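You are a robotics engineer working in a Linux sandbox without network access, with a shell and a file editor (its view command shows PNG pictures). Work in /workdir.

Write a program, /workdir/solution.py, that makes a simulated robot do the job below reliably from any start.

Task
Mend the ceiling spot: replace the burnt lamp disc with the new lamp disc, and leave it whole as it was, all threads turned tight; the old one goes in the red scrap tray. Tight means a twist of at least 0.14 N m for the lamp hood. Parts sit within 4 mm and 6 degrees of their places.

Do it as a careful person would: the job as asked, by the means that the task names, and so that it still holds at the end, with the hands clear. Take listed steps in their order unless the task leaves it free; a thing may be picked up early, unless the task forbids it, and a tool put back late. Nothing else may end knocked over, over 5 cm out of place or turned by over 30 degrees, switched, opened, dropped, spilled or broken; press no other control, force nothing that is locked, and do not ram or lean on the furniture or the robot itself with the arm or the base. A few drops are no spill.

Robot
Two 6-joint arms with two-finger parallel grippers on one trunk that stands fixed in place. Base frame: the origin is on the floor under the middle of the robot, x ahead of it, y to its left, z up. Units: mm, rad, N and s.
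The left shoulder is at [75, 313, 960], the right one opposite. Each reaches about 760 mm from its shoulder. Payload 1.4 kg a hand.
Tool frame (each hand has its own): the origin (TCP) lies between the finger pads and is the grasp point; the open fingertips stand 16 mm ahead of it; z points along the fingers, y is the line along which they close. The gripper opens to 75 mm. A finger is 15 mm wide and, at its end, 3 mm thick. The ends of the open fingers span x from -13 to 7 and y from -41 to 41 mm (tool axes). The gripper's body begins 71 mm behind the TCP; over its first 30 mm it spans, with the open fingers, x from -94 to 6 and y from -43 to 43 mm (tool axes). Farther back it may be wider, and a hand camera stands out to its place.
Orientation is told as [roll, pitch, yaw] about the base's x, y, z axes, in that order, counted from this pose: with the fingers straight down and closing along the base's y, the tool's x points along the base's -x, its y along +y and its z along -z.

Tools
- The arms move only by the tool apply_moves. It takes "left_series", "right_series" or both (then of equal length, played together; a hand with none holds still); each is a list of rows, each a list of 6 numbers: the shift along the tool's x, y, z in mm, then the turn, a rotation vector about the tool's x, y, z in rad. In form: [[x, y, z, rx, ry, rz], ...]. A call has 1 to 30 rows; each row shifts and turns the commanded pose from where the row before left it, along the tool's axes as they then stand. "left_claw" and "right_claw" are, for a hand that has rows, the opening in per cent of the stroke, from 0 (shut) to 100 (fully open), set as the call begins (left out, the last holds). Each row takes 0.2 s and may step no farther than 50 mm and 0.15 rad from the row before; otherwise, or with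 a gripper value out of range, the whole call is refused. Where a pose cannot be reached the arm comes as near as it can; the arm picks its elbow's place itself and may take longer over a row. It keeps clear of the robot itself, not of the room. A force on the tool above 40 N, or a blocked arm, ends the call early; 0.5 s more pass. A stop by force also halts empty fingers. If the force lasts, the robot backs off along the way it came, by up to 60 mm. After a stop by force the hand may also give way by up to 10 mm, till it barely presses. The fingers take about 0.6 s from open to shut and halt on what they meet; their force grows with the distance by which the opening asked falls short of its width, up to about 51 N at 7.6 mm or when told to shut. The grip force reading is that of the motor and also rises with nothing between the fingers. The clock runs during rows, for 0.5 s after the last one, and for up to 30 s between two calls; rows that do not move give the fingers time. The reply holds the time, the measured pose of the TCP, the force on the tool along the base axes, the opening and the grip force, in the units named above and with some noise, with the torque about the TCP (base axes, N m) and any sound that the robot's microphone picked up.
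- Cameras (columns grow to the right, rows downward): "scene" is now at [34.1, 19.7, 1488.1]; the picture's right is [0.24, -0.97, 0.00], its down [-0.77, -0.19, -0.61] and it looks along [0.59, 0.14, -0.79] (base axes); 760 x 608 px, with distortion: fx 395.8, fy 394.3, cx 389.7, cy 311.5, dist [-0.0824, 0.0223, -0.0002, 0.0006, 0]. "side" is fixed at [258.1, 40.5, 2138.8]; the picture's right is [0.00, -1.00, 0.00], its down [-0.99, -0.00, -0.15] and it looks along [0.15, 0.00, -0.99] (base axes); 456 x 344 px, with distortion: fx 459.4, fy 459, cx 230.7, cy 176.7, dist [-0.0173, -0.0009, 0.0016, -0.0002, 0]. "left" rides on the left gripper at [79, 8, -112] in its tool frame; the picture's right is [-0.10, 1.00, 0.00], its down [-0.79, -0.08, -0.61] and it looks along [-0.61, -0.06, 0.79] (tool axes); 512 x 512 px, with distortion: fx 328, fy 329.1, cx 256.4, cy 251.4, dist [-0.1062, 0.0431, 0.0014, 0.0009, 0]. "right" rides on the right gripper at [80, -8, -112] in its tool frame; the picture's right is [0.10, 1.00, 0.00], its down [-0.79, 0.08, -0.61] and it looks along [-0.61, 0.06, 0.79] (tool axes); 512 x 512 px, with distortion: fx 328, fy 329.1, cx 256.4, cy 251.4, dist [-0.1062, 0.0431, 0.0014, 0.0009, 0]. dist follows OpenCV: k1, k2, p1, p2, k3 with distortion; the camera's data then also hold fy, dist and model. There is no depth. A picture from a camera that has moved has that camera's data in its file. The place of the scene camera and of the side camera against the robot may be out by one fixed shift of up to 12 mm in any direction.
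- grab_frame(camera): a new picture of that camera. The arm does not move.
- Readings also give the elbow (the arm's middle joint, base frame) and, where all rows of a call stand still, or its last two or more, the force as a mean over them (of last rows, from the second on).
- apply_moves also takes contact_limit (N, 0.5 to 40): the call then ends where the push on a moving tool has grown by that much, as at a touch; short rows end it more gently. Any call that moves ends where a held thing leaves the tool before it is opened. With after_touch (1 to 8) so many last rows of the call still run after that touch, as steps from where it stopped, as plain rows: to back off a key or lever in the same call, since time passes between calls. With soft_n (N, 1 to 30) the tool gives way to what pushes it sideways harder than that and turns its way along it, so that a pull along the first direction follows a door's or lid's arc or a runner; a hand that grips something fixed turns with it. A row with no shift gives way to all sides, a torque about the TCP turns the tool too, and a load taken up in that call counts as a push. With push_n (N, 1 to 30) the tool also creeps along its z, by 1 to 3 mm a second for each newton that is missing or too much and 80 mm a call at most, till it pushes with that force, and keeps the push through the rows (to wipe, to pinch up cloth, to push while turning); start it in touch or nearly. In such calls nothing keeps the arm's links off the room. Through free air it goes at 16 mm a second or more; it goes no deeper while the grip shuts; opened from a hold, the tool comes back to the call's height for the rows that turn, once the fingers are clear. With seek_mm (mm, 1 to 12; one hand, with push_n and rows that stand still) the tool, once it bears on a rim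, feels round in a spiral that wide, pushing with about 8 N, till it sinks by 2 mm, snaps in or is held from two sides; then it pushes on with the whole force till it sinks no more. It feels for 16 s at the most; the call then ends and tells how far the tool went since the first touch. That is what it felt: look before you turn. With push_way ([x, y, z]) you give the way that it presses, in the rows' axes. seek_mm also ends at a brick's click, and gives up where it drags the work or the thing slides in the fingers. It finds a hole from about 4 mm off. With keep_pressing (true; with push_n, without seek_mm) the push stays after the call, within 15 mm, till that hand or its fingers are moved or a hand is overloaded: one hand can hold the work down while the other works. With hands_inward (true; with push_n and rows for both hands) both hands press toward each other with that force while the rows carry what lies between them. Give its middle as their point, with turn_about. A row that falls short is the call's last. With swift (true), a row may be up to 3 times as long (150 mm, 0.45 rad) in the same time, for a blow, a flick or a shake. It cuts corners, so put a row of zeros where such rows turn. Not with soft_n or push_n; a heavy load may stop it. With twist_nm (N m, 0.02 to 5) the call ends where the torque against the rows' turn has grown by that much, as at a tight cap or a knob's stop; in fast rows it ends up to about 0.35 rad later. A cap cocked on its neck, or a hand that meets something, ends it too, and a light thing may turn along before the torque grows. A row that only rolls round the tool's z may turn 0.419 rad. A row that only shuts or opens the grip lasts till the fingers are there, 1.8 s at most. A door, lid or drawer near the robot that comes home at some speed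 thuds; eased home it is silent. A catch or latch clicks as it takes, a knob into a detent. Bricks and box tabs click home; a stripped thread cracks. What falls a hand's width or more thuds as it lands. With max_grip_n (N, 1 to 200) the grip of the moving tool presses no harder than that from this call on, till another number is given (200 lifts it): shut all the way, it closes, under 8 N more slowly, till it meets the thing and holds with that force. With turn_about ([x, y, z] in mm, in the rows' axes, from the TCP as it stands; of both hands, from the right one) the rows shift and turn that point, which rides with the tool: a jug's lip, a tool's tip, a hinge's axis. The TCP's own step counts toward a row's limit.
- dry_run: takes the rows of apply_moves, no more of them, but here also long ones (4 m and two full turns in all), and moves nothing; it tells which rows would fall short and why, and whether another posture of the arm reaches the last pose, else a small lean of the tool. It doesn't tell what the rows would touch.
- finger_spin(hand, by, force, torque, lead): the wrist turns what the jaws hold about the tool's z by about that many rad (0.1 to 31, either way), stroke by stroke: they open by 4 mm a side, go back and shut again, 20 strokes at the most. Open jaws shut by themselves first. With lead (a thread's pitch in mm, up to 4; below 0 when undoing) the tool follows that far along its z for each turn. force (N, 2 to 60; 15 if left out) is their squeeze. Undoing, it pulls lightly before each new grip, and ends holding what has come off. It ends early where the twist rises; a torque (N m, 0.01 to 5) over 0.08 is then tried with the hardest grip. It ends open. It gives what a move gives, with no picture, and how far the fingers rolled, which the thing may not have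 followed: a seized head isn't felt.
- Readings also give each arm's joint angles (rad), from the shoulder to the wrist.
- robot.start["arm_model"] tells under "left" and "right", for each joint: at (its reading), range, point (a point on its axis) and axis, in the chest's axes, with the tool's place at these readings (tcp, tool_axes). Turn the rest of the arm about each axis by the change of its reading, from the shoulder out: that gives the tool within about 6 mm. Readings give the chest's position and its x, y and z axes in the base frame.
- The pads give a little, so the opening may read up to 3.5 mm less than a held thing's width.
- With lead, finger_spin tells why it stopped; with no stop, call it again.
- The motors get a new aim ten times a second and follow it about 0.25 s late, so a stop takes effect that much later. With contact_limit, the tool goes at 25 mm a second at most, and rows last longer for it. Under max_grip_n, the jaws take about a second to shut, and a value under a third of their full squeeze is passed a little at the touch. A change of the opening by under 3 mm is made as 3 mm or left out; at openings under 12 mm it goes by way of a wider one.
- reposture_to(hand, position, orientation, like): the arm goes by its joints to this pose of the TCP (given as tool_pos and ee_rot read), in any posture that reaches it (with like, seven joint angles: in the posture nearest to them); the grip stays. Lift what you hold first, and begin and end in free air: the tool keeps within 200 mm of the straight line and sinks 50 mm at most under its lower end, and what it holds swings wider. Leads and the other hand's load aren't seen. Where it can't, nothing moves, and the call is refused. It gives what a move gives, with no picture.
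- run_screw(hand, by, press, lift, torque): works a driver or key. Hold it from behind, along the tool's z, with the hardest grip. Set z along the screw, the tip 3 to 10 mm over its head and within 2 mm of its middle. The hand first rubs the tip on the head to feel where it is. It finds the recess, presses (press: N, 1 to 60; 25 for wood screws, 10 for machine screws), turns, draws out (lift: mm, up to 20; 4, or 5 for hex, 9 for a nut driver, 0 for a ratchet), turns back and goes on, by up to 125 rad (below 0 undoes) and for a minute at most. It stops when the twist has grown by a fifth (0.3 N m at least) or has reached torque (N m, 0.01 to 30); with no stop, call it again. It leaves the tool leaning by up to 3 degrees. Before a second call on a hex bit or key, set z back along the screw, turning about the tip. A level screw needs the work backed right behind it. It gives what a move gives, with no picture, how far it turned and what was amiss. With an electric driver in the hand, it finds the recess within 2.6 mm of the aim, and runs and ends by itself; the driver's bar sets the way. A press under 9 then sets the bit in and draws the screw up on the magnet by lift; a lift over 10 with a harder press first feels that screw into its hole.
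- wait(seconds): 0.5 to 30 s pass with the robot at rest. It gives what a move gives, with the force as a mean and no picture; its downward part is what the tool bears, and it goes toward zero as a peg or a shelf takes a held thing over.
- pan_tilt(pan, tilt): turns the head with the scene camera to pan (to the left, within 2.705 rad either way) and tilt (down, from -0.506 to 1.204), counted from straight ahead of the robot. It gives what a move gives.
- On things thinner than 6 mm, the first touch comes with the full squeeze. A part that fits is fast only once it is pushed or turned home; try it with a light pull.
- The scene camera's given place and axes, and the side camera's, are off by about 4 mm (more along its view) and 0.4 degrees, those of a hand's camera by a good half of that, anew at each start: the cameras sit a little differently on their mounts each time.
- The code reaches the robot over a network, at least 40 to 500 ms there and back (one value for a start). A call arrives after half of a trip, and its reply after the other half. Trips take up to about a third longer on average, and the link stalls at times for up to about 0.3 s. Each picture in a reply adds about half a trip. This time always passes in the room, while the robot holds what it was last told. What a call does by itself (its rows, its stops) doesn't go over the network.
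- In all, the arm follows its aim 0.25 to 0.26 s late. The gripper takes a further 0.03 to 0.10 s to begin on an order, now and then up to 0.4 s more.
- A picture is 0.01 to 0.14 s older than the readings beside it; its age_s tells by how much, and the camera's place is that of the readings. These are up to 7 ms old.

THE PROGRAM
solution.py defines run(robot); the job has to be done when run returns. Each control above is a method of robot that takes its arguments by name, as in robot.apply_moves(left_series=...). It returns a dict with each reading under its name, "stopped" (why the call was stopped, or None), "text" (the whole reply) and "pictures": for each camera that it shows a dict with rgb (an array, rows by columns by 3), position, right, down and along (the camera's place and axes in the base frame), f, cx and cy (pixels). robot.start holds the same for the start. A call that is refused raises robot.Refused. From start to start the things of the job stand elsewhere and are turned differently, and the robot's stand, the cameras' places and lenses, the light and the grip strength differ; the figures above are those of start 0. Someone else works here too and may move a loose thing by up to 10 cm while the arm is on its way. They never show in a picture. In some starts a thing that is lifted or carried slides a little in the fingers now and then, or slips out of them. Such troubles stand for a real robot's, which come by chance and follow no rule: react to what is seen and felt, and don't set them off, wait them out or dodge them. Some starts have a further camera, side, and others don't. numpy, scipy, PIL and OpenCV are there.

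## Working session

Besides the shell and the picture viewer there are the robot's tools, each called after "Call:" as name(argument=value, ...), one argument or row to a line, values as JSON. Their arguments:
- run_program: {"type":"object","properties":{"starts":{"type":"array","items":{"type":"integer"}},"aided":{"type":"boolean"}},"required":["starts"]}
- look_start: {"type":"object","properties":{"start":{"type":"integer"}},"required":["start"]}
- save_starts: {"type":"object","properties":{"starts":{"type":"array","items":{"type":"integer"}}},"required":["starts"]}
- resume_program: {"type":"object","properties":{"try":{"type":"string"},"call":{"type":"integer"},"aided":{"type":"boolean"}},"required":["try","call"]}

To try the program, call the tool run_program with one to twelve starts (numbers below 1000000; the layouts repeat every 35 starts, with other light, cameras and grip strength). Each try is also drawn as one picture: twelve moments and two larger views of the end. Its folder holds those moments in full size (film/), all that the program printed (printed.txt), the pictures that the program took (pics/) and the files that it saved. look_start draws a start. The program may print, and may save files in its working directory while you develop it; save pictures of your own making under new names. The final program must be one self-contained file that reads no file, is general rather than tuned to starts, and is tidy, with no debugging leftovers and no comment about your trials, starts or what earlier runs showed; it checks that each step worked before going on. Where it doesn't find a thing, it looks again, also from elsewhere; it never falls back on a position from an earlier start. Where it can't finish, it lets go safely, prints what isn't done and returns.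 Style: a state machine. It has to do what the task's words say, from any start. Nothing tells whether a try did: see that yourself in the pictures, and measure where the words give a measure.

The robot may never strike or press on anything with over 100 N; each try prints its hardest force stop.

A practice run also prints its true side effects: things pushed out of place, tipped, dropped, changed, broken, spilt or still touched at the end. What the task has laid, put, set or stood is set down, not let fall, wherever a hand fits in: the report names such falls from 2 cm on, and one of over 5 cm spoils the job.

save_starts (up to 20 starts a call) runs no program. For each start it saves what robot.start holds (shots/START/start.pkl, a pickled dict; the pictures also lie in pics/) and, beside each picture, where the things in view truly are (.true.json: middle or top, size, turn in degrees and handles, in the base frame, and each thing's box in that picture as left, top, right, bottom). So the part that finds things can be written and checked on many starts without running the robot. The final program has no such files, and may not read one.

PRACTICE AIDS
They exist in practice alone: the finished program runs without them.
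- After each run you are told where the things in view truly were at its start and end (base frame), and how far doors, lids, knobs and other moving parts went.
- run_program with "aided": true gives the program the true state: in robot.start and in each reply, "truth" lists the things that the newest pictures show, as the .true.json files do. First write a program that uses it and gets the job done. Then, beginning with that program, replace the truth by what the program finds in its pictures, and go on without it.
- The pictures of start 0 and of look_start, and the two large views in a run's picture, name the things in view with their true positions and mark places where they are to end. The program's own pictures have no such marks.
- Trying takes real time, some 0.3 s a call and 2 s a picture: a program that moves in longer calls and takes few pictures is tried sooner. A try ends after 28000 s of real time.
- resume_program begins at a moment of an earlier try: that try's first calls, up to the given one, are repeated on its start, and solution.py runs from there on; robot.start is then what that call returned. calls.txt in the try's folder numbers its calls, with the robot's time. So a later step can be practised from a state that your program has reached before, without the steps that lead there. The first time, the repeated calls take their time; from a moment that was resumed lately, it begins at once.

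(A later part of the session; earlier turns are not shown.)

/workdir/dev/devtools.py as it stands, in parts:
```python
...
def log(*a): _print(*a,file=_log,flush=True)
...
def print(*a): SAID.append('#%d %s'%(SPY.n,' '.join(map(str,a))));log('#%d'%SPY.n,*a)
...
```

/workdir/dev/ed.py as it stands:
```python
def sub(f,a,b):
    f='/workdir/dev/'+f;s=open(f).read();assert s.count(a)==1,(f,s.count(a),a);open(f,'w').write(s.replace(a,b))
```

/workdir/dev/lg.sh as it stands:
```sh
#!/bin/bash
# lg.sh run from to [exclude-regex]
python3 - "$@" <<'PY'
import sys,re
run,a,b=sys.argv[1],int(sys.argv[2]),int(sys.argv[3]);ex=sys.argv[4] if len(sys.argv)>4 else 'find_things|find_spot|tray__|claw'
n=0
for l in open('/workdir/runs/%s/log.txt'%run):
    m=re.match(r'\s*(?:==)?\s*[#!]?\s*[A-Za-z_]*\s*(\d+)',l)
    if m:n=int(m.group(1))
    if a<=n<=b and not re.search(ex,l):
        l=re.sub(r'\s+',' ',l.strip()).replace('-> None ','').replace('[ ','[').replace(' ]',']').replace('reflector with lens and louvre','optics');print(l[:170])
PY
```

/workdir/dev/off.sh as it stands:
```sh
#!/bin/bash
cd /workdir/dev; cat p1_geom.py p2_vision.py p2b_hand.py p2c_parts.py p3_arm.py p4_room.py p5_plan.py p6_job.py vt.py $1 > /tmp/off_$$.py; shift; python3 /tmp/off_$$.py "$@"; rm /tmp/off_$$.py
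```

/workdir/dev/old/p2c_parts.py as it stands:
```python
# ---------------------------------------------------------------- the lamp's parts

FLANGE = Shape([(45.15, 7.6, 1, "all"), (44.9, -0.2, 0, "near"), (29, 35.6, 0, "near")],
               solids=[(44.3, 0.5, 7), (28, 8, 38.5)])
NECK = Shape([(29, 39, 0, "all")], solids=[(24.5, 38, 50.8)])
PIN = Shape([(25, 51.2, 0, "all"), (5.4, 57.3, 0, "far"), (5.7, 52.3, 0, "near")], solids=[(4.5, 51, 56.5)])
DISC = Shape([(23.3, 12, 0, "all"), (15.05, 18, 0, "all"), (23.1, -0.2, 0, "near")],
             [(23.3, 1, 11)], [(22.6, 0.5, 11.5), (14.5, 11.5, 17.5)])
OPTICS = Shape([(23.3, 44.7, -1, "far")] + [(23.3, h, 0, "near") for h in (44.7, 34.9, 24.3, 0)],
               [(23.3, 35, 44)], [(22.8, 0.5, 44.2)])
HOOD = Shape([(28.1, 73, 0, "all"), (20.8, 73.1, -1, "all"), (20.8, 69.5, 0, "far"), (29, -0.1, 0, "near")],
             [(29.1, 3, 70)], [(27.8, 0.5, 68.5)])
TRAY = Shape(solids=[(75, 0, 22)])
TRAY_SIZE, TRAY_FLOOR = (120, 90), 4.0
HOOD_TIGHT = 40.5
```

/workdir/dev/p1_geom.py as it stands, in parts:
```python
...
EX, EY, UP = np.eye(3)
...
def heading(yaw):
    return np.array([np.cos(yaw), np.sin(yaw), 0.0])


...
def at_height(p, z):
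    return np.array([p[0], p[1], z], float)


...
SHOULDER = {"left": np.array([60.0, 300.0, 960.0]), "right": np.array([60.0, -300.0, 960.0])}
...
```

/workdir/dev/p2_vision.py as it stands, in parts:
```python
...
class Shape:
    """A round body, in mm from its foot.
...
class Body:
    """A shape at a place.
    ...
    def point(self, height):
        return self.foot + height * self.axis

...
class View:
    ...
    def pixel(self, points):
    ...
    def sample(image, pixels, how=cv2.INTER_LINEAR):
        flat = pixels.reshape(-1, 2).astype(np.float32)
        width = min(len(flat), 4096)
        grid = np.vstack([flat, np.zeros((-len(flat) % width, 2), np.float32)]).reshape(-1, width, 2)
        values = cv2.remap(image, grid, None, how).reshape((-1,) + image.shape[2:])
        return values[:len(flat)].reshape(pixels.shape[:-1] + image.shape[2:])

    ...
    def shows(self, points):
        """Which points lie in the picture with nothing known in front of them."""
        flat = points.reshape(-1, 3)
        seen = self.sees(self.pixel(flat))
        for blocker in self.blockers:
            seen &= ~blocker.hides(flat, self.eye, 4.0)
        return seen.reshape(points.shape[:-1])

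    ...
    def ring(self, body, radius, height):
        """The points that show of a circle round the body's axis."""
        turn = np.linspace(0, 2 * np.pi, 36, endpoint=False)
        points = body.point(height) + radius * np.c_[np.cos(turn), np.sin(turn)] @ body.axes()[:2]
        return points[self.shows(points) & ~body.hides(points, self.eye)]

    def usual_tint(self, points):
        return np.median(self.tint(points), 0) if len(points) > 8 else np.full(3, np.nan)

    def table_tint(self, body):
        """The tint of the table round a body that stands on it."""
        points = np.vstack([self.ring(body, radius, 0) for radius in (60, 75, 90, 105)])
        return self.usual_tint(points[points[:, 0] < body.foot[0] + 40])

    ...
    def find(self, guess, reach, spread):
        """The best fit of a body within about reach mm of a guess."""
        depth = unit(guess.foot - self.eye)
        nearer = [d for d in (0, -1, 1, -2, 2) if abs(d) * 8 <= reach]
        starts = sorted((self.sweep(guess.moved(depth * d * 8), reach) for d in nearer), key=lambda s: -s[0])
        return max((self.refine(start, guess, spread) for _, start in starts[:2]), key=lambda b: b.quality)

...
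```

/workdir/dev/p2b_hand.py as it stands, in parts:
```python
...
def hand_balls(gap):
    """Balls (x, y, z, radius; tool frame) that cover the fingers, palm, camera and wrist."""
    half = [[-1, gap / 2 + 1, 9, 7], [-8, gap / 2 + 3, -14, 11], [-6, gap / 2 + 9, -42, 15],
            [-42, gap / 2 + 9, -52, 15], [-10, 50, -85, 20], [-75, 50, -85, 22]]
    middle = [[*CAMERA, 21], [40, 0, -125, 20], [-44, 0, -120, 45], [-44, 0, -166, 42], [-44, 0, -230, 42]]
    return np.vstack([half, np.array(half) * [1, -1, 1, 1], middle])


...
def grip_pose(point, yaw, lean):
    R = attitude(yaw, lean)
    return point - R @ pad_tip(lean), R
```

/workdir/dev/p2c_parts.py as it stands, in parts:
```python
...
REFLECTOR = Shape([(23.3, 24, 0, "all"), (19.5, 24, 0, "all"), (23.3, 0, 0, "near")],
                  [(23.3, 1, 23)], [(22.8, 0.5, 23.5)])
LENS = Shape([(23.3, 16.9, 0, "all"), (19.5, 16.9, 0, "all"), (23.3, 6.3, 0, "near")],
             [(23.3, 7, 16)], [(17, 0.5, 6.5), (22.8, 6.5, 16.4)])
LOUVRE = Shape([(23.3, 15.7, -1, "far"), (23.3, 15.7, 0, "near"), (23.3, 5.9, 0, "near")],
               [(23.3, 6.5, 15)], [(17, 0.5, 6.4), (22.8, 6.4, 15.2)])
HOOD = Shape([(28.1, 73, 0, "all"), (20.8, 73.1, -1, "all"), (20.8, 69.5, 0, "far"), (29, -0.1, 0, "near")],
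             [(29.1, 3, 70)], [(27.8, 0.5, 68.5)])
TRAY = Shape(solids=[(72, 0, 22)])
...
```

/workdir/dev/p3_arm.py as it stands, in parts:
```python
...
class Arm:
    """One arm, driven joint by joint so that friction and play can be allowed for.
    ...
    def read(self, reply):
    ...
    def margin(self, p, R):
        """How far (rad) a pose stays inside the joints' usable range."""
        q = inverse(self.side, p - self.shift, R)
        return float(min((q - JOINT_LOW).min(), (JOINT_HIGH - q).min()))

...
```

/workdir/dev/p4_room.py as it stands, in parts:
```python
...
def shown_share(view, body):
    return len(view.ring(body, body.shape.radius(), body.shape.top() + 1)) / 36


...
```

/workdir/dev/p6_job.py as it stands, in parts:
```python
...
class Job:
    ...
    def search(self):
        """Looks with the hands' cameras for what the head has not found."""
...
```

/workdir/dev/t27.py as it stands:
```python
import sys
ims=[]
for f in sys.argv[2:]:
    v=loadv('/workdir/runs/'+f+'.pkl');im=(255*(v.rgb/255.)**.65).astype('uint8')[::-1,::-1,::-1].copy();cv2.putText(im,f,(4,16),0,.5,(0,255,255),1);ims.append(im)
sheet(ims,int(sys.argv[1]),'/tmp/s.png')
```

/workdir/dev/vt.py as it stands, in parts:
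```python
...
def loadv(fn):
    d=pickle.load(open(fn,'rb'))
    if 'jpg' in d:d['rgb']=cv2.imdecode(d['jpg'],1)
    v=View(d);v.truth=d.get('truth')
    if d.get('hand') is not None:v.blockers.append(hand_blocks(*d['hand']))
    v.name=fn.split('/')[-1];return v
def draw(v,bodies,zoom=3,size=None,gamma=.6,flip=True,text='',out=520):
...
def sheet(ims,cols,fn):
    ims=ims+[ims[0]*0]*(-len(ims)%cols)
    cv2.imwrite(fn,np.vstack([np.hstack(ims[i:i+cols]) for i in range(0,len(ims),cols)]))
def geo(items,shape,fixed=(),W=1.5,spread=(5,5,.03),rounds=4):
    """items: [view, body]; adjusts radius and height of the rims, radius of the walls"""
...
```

Call:
run_program(
  starts=[0,7],
  aided=true,
)

```text
start 0: the program ran to its end; ended at 767 s after 443 calls; force stops 0; side effects: none; picture: runs/029_start0/film.png
truly, at the start (base frame, mm): spot lamp base middle [477.0, 114.0, 769.0], turned 31.0 degrees; new lamp disc middle [326.0, 23.0, 749.0], turned 172.0 degrees; frosted lens middle [477.0, 114.0, 830.0], turned 31.0 degrees; louvre middle [477.0, 114.0, 841.0], turned 31.0 degrees; lamp hood middle [477.0, 114.0, 817.0], turned 31.0 degrees; red scrap tray top [544.0, -148.0, 744.0], turned -45.0 degrees; press top middle [163.0, 530.0, 750.0], turned -45.0 degrees; riser pipe middle [110.0, 470.0, 770.0], turned -45.0 degrees; leaflet middle [183.0, 749.0, 873.0], turned -45.0 degrees; pump body middle [-13.0, 550.0, 769.0], turned -45.0 degrees; scrap tray middle [544.0, -148.0, 751.0], turned -45.0 degrees; leaflet middle [586.0, 344.0, 873.0], turned -52.0 degrees
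truly, at the end (base frame, mm): spot lamp base middle [471.0, 115.0, 769.0], turned 25.0 degrees; new lamp disc middle [472.0, 114.0, 801.0], turned -176.0 degrees; frosted lens middle [471.0, 115.0, 830.0], turned 24.0 degrees; louvre middle [470.0, 115.0, 841.0], turned 24.0 degrees; lamp hood middle [471.0, 115.0, 817.0], turned 127.0 degrees; burnt lamp disc middle [545.0, -154.0, 753.0], turned 18.0 degrees; red scrap tray top [545.0, -148.0, 744.0], turned -45.0 degrees; riser pipe middle [110.0, 470.0, 770.0], turned -45.0 degrees; press top middle [163.0, 530.0, 750.0], turned -45.0 degrees; leaflet middle [586.0, 344.0, 873.0], turned -52.0 degrees; pump body middle [-13.0, 550.0, 769.0], turned -45.0 degrees; leaflet middle [183.0, 749.0, 873.0], turned -45.0 degrees; scrap tray middle [545.0, -148.0, 751.0], turned -45.0 degrees
#443 Done: the new disc is in, the hood is tight and the burnt disc lies in the tray.
#443 end clock 766 pics 153 cpu 27

start 7: the program ran to its end; ended at 1953 s after 1024 calls; force stops 0; side effects: none; picture: runs/029_start7/film.png
truly, at the start (base frame, mm): spot lamp base middle [541.0, 109.0, 769.0], turned -36.0 degrees; new lamp disc middle [437.0, 64.0, 749.0], turned 38.0 degrees; louvre middle [541.0, 109.0, 841.0], turned -36.0 degrees; lamp hood middle [541.0, 109.0, 817.0], turned -36.0 degrees; red scrap tray top [651.0, -42.0, 744.0], turned -45.0 degrees; spout middle [205.0, 486.0, 754.0], turned -5.0 degrees; leaflet middle [678.0, 319.0, 873.0], turned -25.0 degrees
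truly, at the end (base frame, mm): spot lamp base middle [538.0, 112.0, 769.0], turned -29.0 degrees; new lamp disc middle [539.0, 112.0, 801.0], turned 49.0 degrees; reflector middle [539.0, 112.0, 816.0], turned -29.0 degrees; frosted lens middle [540.0, 112.0, 830.0], turned -28.0 degrees; louvre middle [540.0, 111.0, 841.0], turned -16.0 degrees; lamp hood middle [371.0, 168.0, 769.0], turned 95.0 degrees; burnt lamp disc middle [654.0, -39.0, 753.0], turned -35.0 degrees; red scrap tray top [651.0, -42.0, 744.0], turned -45.0 degrees; spout middle [205.0, 486.0, 754.0], turned -5.0 degrees; riser pipe middle [215.0, 576.0, 770.0], turned -45.0 degrees; press top middle [268.0, 637.0, 750.0], turned -45.0 degrees
#376 Trouble in put_on: the left arm was stopped: stopped in row 4 (left hand): the held thing left the tool; the commanded pose i
#421 Trouble in search: not found: hood
#434 Trouble in put_on: the hood is not where it was
... 12 more
#1020 Trouble in search: not found: hood
#1024 Not done: the hood is not in place; the hood is not tightened
#1024 end clock 1953 pics 409 cpu 213
```

```bash
cd /workdir; dev/lg.sh 029_start7 370 436 'find_things|find_spot|tray__|claw|see_hold|glide|place_part| T ' | cut -c1-150 | head -70; grep -n " T 37[0-9]" runs/029_start7/log.txt | cut -c1-200
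```

```text
find 370 see_part r8 B[409.3 180. 744.2] ax[0.2 -0.3] q0.70 e97 d [0.2 -0.6 -0.3]
find 372 see_part r8 B[408.9 179.8 744.2] ax[0.2 -0.3] q0.74 e114 d [-0.5 -0.1 -0.2]
find 374 see_part r5 B[408.8 179.9 744.2] ax[0.2 -0.3] q0.71 e87 d [-0.1 0. -0.3]
! 376 apply_moves ['stopped in row 4 (left hand): the held thing left the tool; the commanded pose is now the measured one']
#376 Trouble in put_on: the left arm was stopped: stopped in row 4 (left hand): the held thing left the tool; the commanded pose is now the measured o
== recover 376 t=611
== put_aside 378 t=614
== survey 378 t=614
search 381 ( [430. 60. 744.48] 430 ) -> B[658.4 224.7 744.5] ax[0. 0.] q0.42 e1
search 383 ( [430. 60. 744.48] 430 ) -> B[662.1 229.2 744.3] ax[-0. 0.] q0.41 e1
search 385 ( [430. 60. 744.48] 430 ) -> B[657.3 221.2 744.6] ax[0. 0.] q0.42 e2
== inspect 385 t=623
find 387 see_base r22 B[524.4 117.3 745.2] ax[-0.1 -0.1] q0.86 e70 d [-0.6 0.5 0.8]
find 387 see_top r10 B[523. 117.9 801.1] ax[1.2 0.2] q0.48 e13 d [-1.4 0.5 3.6]
find 387 measure r6 B[524.4 117.3 745.2] ax[-0.2 0.] q0.78 e87 d [0. 0. 0.7]
measure 387 ( () new d) -> (100.07 1.95 True)
find 387 see_top r10 B[529.7 114.9 824.6] ax[-12.8 4.8] q0.56 e32 d [5.3 -2.4 15.1]
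find 387 measure r6 B[524.3 117.3 745.6] ax[-0.1 -0.2] q0.76 e98 d [-0.1 0. 1.1]
measure 387 ( (new d) refle) -> (130.95 19.83 False)
find 387 see_top r10 B[526.2 116.5 819.4] ax[-0.4 0.6] q0.50 e23 d [1.8 -0.9 9.9]
find 387 measure r6 B[524.3 117.3 745.5] ax[-0.1 -0.2] q0.77 e98 d [-0.1 0. 1.1]
measure 387 ( (new d) refle+lens) -> (120.75 12.11 False)
find 387 see_top r10 B[524.8 117.6 810.8] ax[0.1 -1.1] q0.84 e82 d [0.3 0.2 1.3]
find 387 measure r6 B[524.3 117.4 745.6] ax[0.1 -0.1] q0.80 e92 d [-0.1 0. 1.1]
measure 387 ( (new d) refle+lens+louvr) -> (174.53 1.62 True)
find 387 see_top r10 B[526.1 116.6 837.4] ax[-0.5 0.4] q0.58 e37 d [1.7 -0.7 9.9]
find 387 measure r6 B[524.3 117.4 745.7] ax[-0. -0.3] q0.75 e110 d [-0.1 0.1 1.2]
measure 387 ( (new d refle) lens) -> (146.86 11.72 False)
find 387 see_top r10 B[525.2 117.2 828.5] ax[-0.7 -0.8] q0.87 e78 d [0.8 -0.1 1.]
find 387 measure r6 B[524.3 117.3 745.6] ax[-0.1 -0.2] q0.78 e100 d [-0.1 0. 1.1]
measure 387 ( (new d refle) lens+louvr) -> (177.61 1.85 True)
find 387 see_top r10 B[525.2 117. 839.4] ax[-0.6 -0.7] q0.89 e66 d [0.8 -0.3 0.9]
find 387 measure r6 B[524.3 117.3 745.5] ax[-0.1 -0.2] q0.78 e111 d [-0.1 0. 1.]
measure 387 ( (new d refle lens) louvr) -> (177.58 1.89 True)
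find 387 see_top r10 B[520.8 118.1 790.1] ax[-0.7 2.2] q0.39 e-3 d [-3.6 0.8 -0.4]
find 387 measure r6 B[524.4 117.3 745.2] ax[-0. -0.] q0.89 e57 d [0. 0. 0.8]
measure 387 ( (new d refle lens louvr) hood) -> (53.53 -5.79 False)
== survey 387 t=628
search 390 ( [430. 60. 744.48] 430 ) -> B[938.4 173.8 745.4] ax[0.1 -0.] q0.40 e-0
search 392 ( [430. 60. 744.48] 430 ) -> B[660.4 225.8 744.5] ax[0. -0.] q0.37 e-2
search 394 ( [430. 60. 744.48] 430 ) -> B[657.2 221.8 744.6] ax[-0. 0.] q0.40 e0
== search 394 t=639
search 396 ( [444.53 167.03 744.48] 170 ) -> B[451.2 152.7 746.7] ax[0.2 0.1] q0.29 e-23
search 398 ( [400. 210. 744.48] 170 ) -> B[435.9 166.4 743.8] ax[-0.3 0.1] q0.31 e-17
search 400 ( [550. 210. 744.48] 170 ) -> B[489.9 329.7 745.1] ax[-0. 0.1] q0.25 e-21
search 402 ( [400. 60. 744.48] 170 ) -> B[443.6 147.1 742.7] ax[-0.1 -0.1] q0.20 e-39
search 404 ( [550. 60. 744.48] 170 ) -> B[592.3 14.3 745.7] ax[0. -0.1] q0.30 e-18
search 406 ( [400. 360. 744.48] 170 ) -> B[429.4 193. 747.2] ax[0.1 -0.] q0.33 e-9
search 408 ( [250. 210. 744.48] 170 ) -> B[245.2 237.6 745.4] ax[0. 0.1] q0.06 e-53
search 410 ( [550. 360. 744.48] 170 ) -> B[460.7 378.6 746.2] ax[-0. -0.] q0.21 e-37
search 412 ( [250. 60. 744.48] 170 ) -> B[242.8 113.5 743.4] ax[-0. 0.] q0.18 e-48
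search 415 ( [400. -90. 744.48] 170 ) -> None
search 418 ( [250. 360. 744.48] 170 ) -> B[252.3 432.1 746.] ax[-0. 0.] q0.09 e-45
search 421 ( [550. -90. 744.48] 170 ) -> B[553.6 -61.5 746.3] ax[0.1 -0.] q0.33 e-12
#421 Trouble in search: not found: hood
== recover 421 t=701
== put_aside 424 t=707
== survey 424 t=707
search 427 ( [430. 60. 744.48] 430 ) -> B[690.5 225.6 744.8] ax[0. 0.] q0.48 e5
== inspect 427 t=711
find 429 see_base r22 B[524.5 117.7 745.2] ax[-0.1 -0.] q0.85 e68 d [-0.3 0.1 0.7]
find 429 see_top r10 B[522.5 118.6 802.7] ax[0.4 -0.1] q0.50 e16 d [-2. 0.9 5.2]
find 429 measure r6 B[524.5 117.7 745.2] ax[-0.2 -0.] q0.77 e84 d [-0. 0. 0.7]
measure 429 ( () new d) -> (100.71 2.54 True)
find 429 see_top r10 B[528.9 116.1 825.4] ax[-11.7 3.5] q0.56 e33 d [4.5 -1.6 15.9]
find 429 measure r6 B[524.5 117.7 745.3] ax[-0.1 -0.] q0.75 e96 d [-0. 0. 0.8]
measure 429 ( (new d) refle) -> (129.45 19.98 False)
find 429 see_top r10 B[526.2 117.1 819.4] ax[-0.3 -0.1] q0.51 e25 d [1.7 -0.7 9.9]
find 429 measure r6 B[524.5 117.7 745.3] ax[-0.1 -0.] q0.77 e97 d [-0. 0. 0.8]
measure 429 ( (new d) refle+lens) -> (121.30 12.37 False)
540:    T 374 hood 423 176 777 y63 t0
```

```bash
cd /workdir; grep " T " runs/029_start7/log.txt | grep hood | sed -n '/T 37[4]/,$p' | head -5 | cut -c1-160; cd dev; ./off.sh t27.py 2 029_start7/v374 029_start7/v398; ls ../runs/029_start7/pics | grep -E "^3[89]._scene.png"| head -3
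```

```text
    T 374 hood 423 176 777 y63 t0
    T 381 hood 371 168 769 y95 t90
```

View /tmp/s.png

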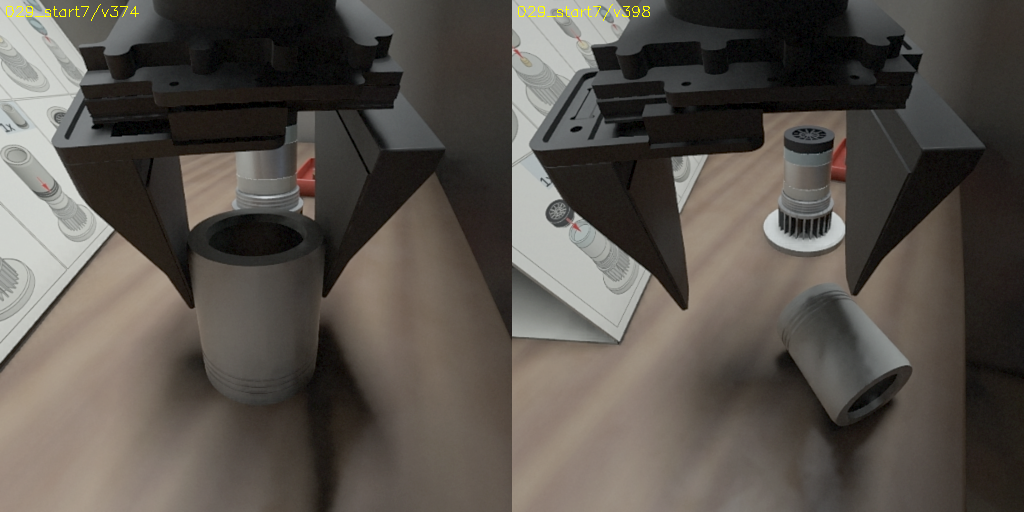

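```bash
cd /workdir/dev; cat > t29.py <<'E'
import sys
names={'reflector':(REFLECTOR,24),'frosted lens':(LENS,17),'louvre':(LOUVRE,16)}
items={k:[] for k in names};lying=[]
for run in ('029_start0','029_start7'):
    job=None
    for f in sorted(glob.glob('/workdir/runs/%s/v*.pkl'%run),key=lambda f:int(f.split('/v')[-1][:-4])):
        n=int(f.split('/v')[-1][:-4])
        if n>425:break
        v=loadv(f);T={t['name']:t for t in v.truth}
        off={'029_start7':np.array([-14,5,4.5]),'029_start0':None}[run]
        if off is None:
            import re
            m=re.search(r'see_base r22 B\[\s*(\S+)\s+(\S+)\s+(\S+?)\s*\]',open('/workdir/runs/%s/log.txt'%run).read());off=np.array([float(x) for x in m.groups()])-[477,114,740]
        for k,(sh,h) in names.items():
            if k in T and T[k]['centre'][2]<756:
                g=Body(sh,np.array(T[k]['centre'])-h/2*UP+off)
                if np.linalg.norm(g.foot-v.eye)<290 and shown_share(v,g)>.75:
                    b=v.find(g,12,(10,3,.01))
                    if b.quality>.45:items[k].append([v,b,Body(sh,at_height(b.foot,740+off[2]))])
        if 'lamp hood' in T and T['lamp hood'].get('tilt',0)>80:lying.append(v.name)
ims=[]
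for k,(sh,h) in names.items():
    print(k,len(items[k]),np.round([i[1].quality for i in items[k]],2))
    geo(items[k],sh,fixed=(0,1),spread=(5,2,.01))
    ims+=[draw(i[0],[i[1]],out=300) for i in items[k][::max(1,len(items[k])//4)][:4]]
    print(np.round([np.r_[i[0].usual_tint(i[0].ring(i[1],8,h))-i[0].table_tint(i[1])] for i in items[k][::5]],2).tolist())
sheet(ims,4,'/tmp/s.png');print(lying)
E
./off.sh t29.py
```

```text
reflector 21 [0.91 0.85 0.88 0.9  0.88 0.87 0.91 0.85 0.94 0.95 0.92 0.91 0.92 0.91 0.91 0.91 0.92 0.92 0.91 0.89 0.9 ]
  rim [23.3, 24.0] (0, 'all') n 1583.0 good 0.94
  rim [19.47, 24.0] (0, 'all') n 1323.0 good 0.98
  rim [23.27, 0.15] (0, 'near') n 709.0 good 0.78
  wall [23.29, 1.0, 23.0] n 314.0 good 0.67
[[-1.7999999523162842, -0.07999999821186066, -0.15000000596046448], [-2.0299999713897705, -0.10000000149011612, -0.20000000298023224], [0.6000000238418579, -0.17000000178813934, -0.28999999165534973], [-0.28999999165534973, -0.12999999523162842, -0.23999999463558197], [-0.5600000023841858, -0.11999999731779099, -0.2199999988079071]]
frosted lens 36 [0.89 0.88 0.89 0.91 0.92 0.89 0.91 0.92 0.92 0.71 0.93 0.93 0.92 0.92 0.9  0.93 0.92 0.92 0.93 0.92 0.93 0.92 0.93 0.89 0.86 0.86 0.88 0.85 0.88 0.91 0.94 0.9  0.88
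 0.89 0.91 0.89]
  rim [23.3, 16.9] (0, 'all') n 2624.0 good 0.93
  rim [19.49, 16.76] (0, 'all') n 2189.0 good 0.90
  rim [23.16, 5.79] (0, 'near') n 1162.0 good 0.86
  wall [23.27, 7.0, 16.0] n 186.0 good 0.84
[[-1.0099999904632568, -0.25999999046325684, -0.38999998569488525], [0.7200000286102295, -0.30000001192092896, -0.4699999988079071], [0.6899999976158142, -0.30000001192092896, -0.47999998927116394], [0.75, -0.30000001192092896, -0.47999998927116394], [0.6800000071525574, -0.30000001192092896, -0.47999998927116394], [-1.4700000286102295, -0.25, -0.3799999952316284], [-1.059999942779541, -0.25999999046325684, -0.3799999952316284], [-1.2300000190734863, -0.23999999463558197, -0.36000001430511475]]
louvre 19 [0.82 0.8  0.72 0.95 0.95 0.83 0.92 0.65 0.71 0.71 0.82 0.86 0.94 0.94 0.97 0.92 0.82 0.78 0.72]
  rim [23.3, 15.7] (-1, 'far') n 826.0 good 0.91
  rim [23.36, 15.87] (0, 'near') n 658.0 good 0.83
  rim [23.31, 5.89] (0, 'near') n 656.0 good 0.70
  wall [23.3, 6.5, 15.0] n 103.0 good 0.81
[[-1.8899999856948853, -0.1599999964237213, -0.3100000023841858], [-0.1899999976158142, -0.1599999964237213, -0.3100000023841858], [-1.8899999856948853, -0.14000000059604645, -0.27000001072883606], [-0.6000000238418579, -0.1899999976158142, -0.3700000047683716]]
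['v387.pkl', 'v396.pkl', 'v398.pkl', 'v400.pkl', 'v402.pkl', 'v404.pkl', 'v406.pkl', 'v408.pkl', 'v410.pkl', 'v412.pkl', 'v415.pkl', 'v418.pkl', 'v421.pkl']
```

View /tmp/s.png

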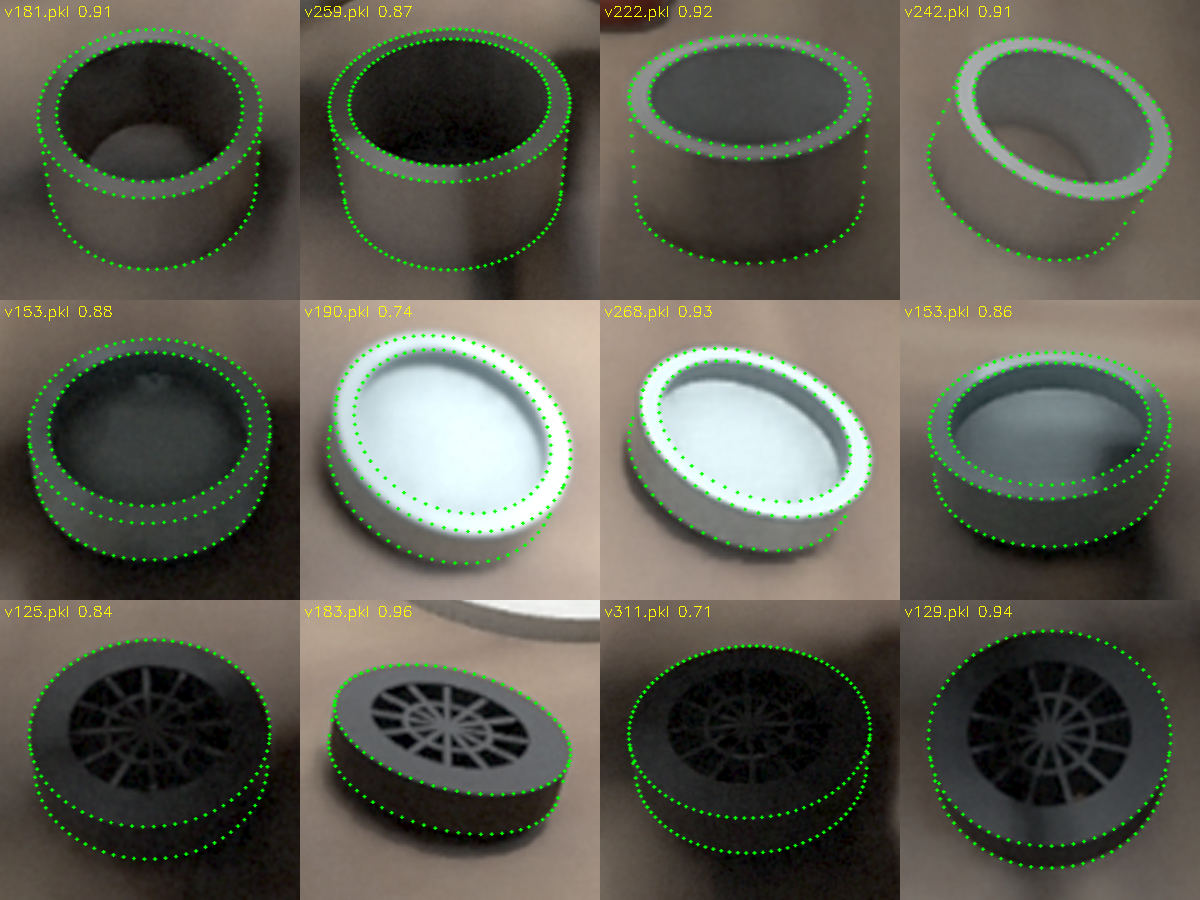

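```bash
cd /workdir/dev; python3 - <<'E'
from ed import sub
f='p2c_parts.py'
sub(f,'''LOUVRE = Shape([(23.3, 15.7, -1, "far"), (23.3, 15.7, 0, "near"), (23.3, 5.9, 0, "near")],''','''LOUVRE = Shape([(23.3, 15.8, -1, "far"), (23.3, 15.8, 0, "near"), (16, 15.8, -1, "all"), (23.3, 5.9, 0, "near")],''')
sub(f,"(19.5, 16.9, 0, \"all\"), (23.3, 6.3, 0","(19.5, 16.9, 0, \"all\"), (23.3, 6, 0")
sub(f,'''HOOD = Shape([(28.1, 73, 0, "all"), (20.8, 73.1, -1, "all"), (20.8, 69.5, 0, "far"), (29, -0.1, 0, "near")],
             [(29.1, 3, 70)], [(27.8, 0.5, 68.5)])''','''HOOD = Shape([(28.1, 73, 0, "all"), (20.8, 73.1, -1, "all"), (20.8, 69.5, 0, "far"), (29, -0.1, 0, "all"),
              (26, -0.1, 0, "all")], [(29.1, 3, 70)], [(27.8, 0.5, 68.5)])''')
E
cat > t30.py <<'E'
import re
items=[];lou=[]
for f in sorted(glob.glob('/workdir/runs/029_start7/v*.pkl'),key=lambda f:int(f.split('/v')[-1][:-4])):
    n=int(f.split('/v')[-1][:-4])
    if n in(125,127,129,131,133,135,137,139,311):
        v=loadv(f);T={t['name']:t for t in v.truth}
        if 'louvre' in T and T['louvre']['centre'][2]<750:
            b=v.find(Body(LOUVRE,np.array(T['louvre']['centre'])+[-14,5,-3.5]),12,(10,3,.01));lou.append([v,b])
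    if not 385<n<480:continue
    v=loadv(f);c=np.array([371-14,168+5,769+4.5])
    if not v.shows(c[None])[0]:continue
    fits=[v.find(Body(HOOD,c-36.5*heading(a),heading(a)),12,(10,3,.15)) for a in np.arange(16)*np.pi/8]
    b=max(fits,key=lambda b:b.evidence);r=max((f for f in fits if f.axis@b.axis<-.5),key=lambda b:b.evidence)
    print(n,'q %.2f e %.0f yaw %.0f z %.1f tilt %.2f | flipped e %.0f'%(b.quality,b.evidence,np.degrees(np.arctan2(b.axis[1],b.axis[0])),b.point(36.5)[2],b.axis[2],r.evidence),'up e %.0f'%v.find(Body(HOOD,at_height(c,744.5)),30,(20,3,.01)).evidence)
    items.append([v,b])
geo(lou,LOUVRE,fixed=(0,1))
sheet([draw(v,[b],out=260) for v,b in items[:8]],4,'/tmp/s.png')
class A:shift=np.zeros(3);side='left';margin=Arm.margin
for name,z in(('lying',740+22),('stand',740+40)):
  for turn in (0,.6,1.2,1.55):
    row=[]
    for reach in (250,330,410,490,560):
        pt=at_height(SHOULDER['left']+reach*EX,z);ok=[l for l in np.arange(-1.2,1.5,.05) if min(A().margin(*grip_pose(pt+h*UP,turn,l)) for h in(0,50))>0]
        row.append('%d: %.2f..%.2f'%(reach,min(ok),max(ok)) if ok else '-')
    print(name,turn,' | '.join(row))
for l in(-.8,-.7,-.6,.7,.8,.9,1,1.1,1.2):
    p,R=grip_pose(np.zeros(3),0,l);b=hand_balls(75);b=b[b[:,2]<-60];print(l,round(((p+b[:,:3]@R.T)[:,2]-b[:,3]).min()),end='; ')
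E
./off.sh t30.py
```

```text
396 q 0.68 e 71 yaw 6 z 773.9 tilt 0.03 | flipped e 59 up e -45
398 q 0.63 e 62 yaw 5 z 774.8 tilt 0.02 | flipped e 20 up e -41
402 q 0.57 e 40 yaw -176 z 775.6 tilt -0.02 | flipped e 30 up e -25
408 q 0.69 e 32 yaw -175 z 774.0 tilt -0.01 | flipped e 20 up e 1
412 q 0.62 e 43 yaw 4 z 773.0 tilt -0.03 | flipped e 25 up e -18
415 q 0.72 e 35 yaw 2 z 774.5 tilt 0.03 | flipped e 31 up e -17
476 q 0.67 e 75 yaw 5 z 774.6 tilt 0.03 | flipped e 27 up e -45
  rim [23.3, 15.8] (-1, 'far') n 127.0 good 0.96
  rim [23.37, 15.73] (0, 'near') n 99.0 good 0.92
  rim [15.83, 15.8] (-1, 'all') n 154.0 good 0.93
  rim [23.3, 5.56] (0, 'near') n 99.0 good 0.75
  wall [23.36, 6.5, 15.0] n 14.0 good 0.85
lying 0 250: -0.70..0.60 | 330: -0.45..0.95 | 410: -0.20..1.15 | 490: 0.10..1.30 | 560: 0.40..1.40
lying 0.6 250: -0.75..0.75 | 330: -0.55..1.25 | 410: -0.25..1.30 | 490: 0.10..1.40 | 560: 0.40..1.45
lying 1.2 250: -1.10..1.05 | 330: -0.85..1.20 | 410: -0.60..1.20 | 490: -0.05..1.20 | 560: 0.80..1.20
lying 1.55 250: -1.20..0.70 | 330: -1.20..0.80 | 410: -1.00..0.85 | 490: -0.55..0.85 | -
stand 0 250: -0.65..0.65 | 330: -0.40..0.95 | 410: -0.20..1.20 | 490: 0.10..1.30 | 560: 0.40..1.45
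stand 0.6 250: -0.75..0.80 | 330: -0.50..1.25 | 410: -0.25..1.35 | 490: 0.10..1.45 | 560: 0.45..1.45
stand 1.2 250: -1.05..1.05 | 330: -0.80..1.20 | 410: -0.55..1.20 | 490: 0.00..1.20 | 560: 0.85..1.20
stand 1.55 250: -1.20..0.70 | 330: -1.15..0.80 | 410: -1.00..0.85 | 490: -0.50..0.75 | -
-0.8 -1; -0.7 10; -0.6 22; 0.7 28; 0.8 14; 0.9 0; 1 -15; 1.1 -30; 1.2 -45; 
```

View /tmp/s.png

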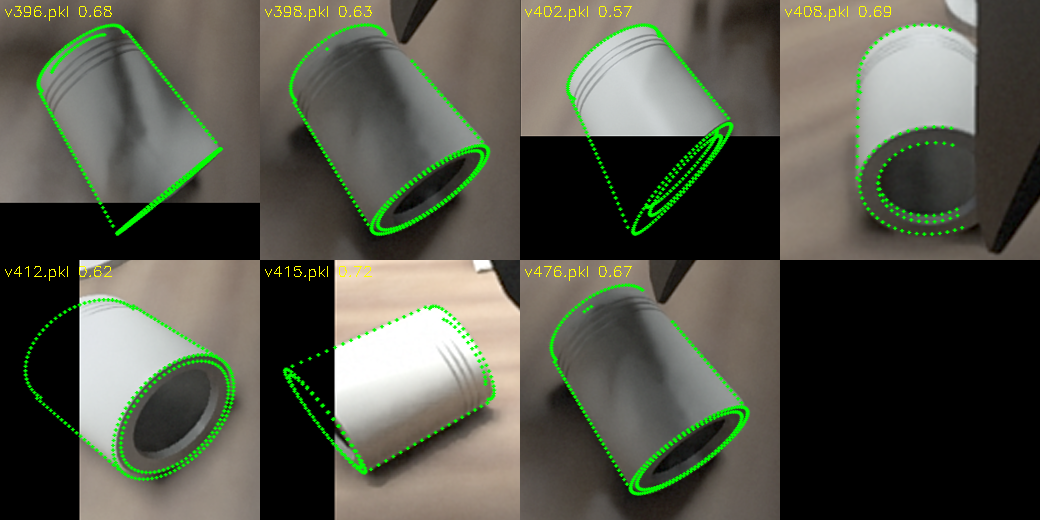

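```bash
cd /workdir/dev; cat > t31.py <<'E'
for n in (368,370,372):
    v=loadv('/workdir/runs/029_start7/v%d.pkl'%n);b=v.find(Body(HOOD,[409,180,744.3]),8,(8,3,.006))
    az=np.arctan2(*(v.eye-b.foot)[[1,0]]);H=np.arange(1,16,.25)
    I=np.array([v.sample(v.rgb.astype(np.float32),v.pixel(np.array([b.point(h)+29*heading(az+a) for a in np.linspace(-.7,.7,40)]))).mean() for h in H])
    d=I-np.convolve(np.pad(I,6,'edge'),np.ones(13)/13,'valid');print(n,[(float(H[i]),round(float(d[i]),1)) for i in range(1,len(H)-1) if d[i]<d[i-1] and d[i]<d[i+1] and d[i]<-.8])
E
./off.sh t31.py
```

```text
368 [(8.5, -1.0), (12.5, -1.2)]
370 [(8.25, -1.6), (12.25, -2.1)]
372 [(8.25, -2.5), (12.25, -2.2)]
```

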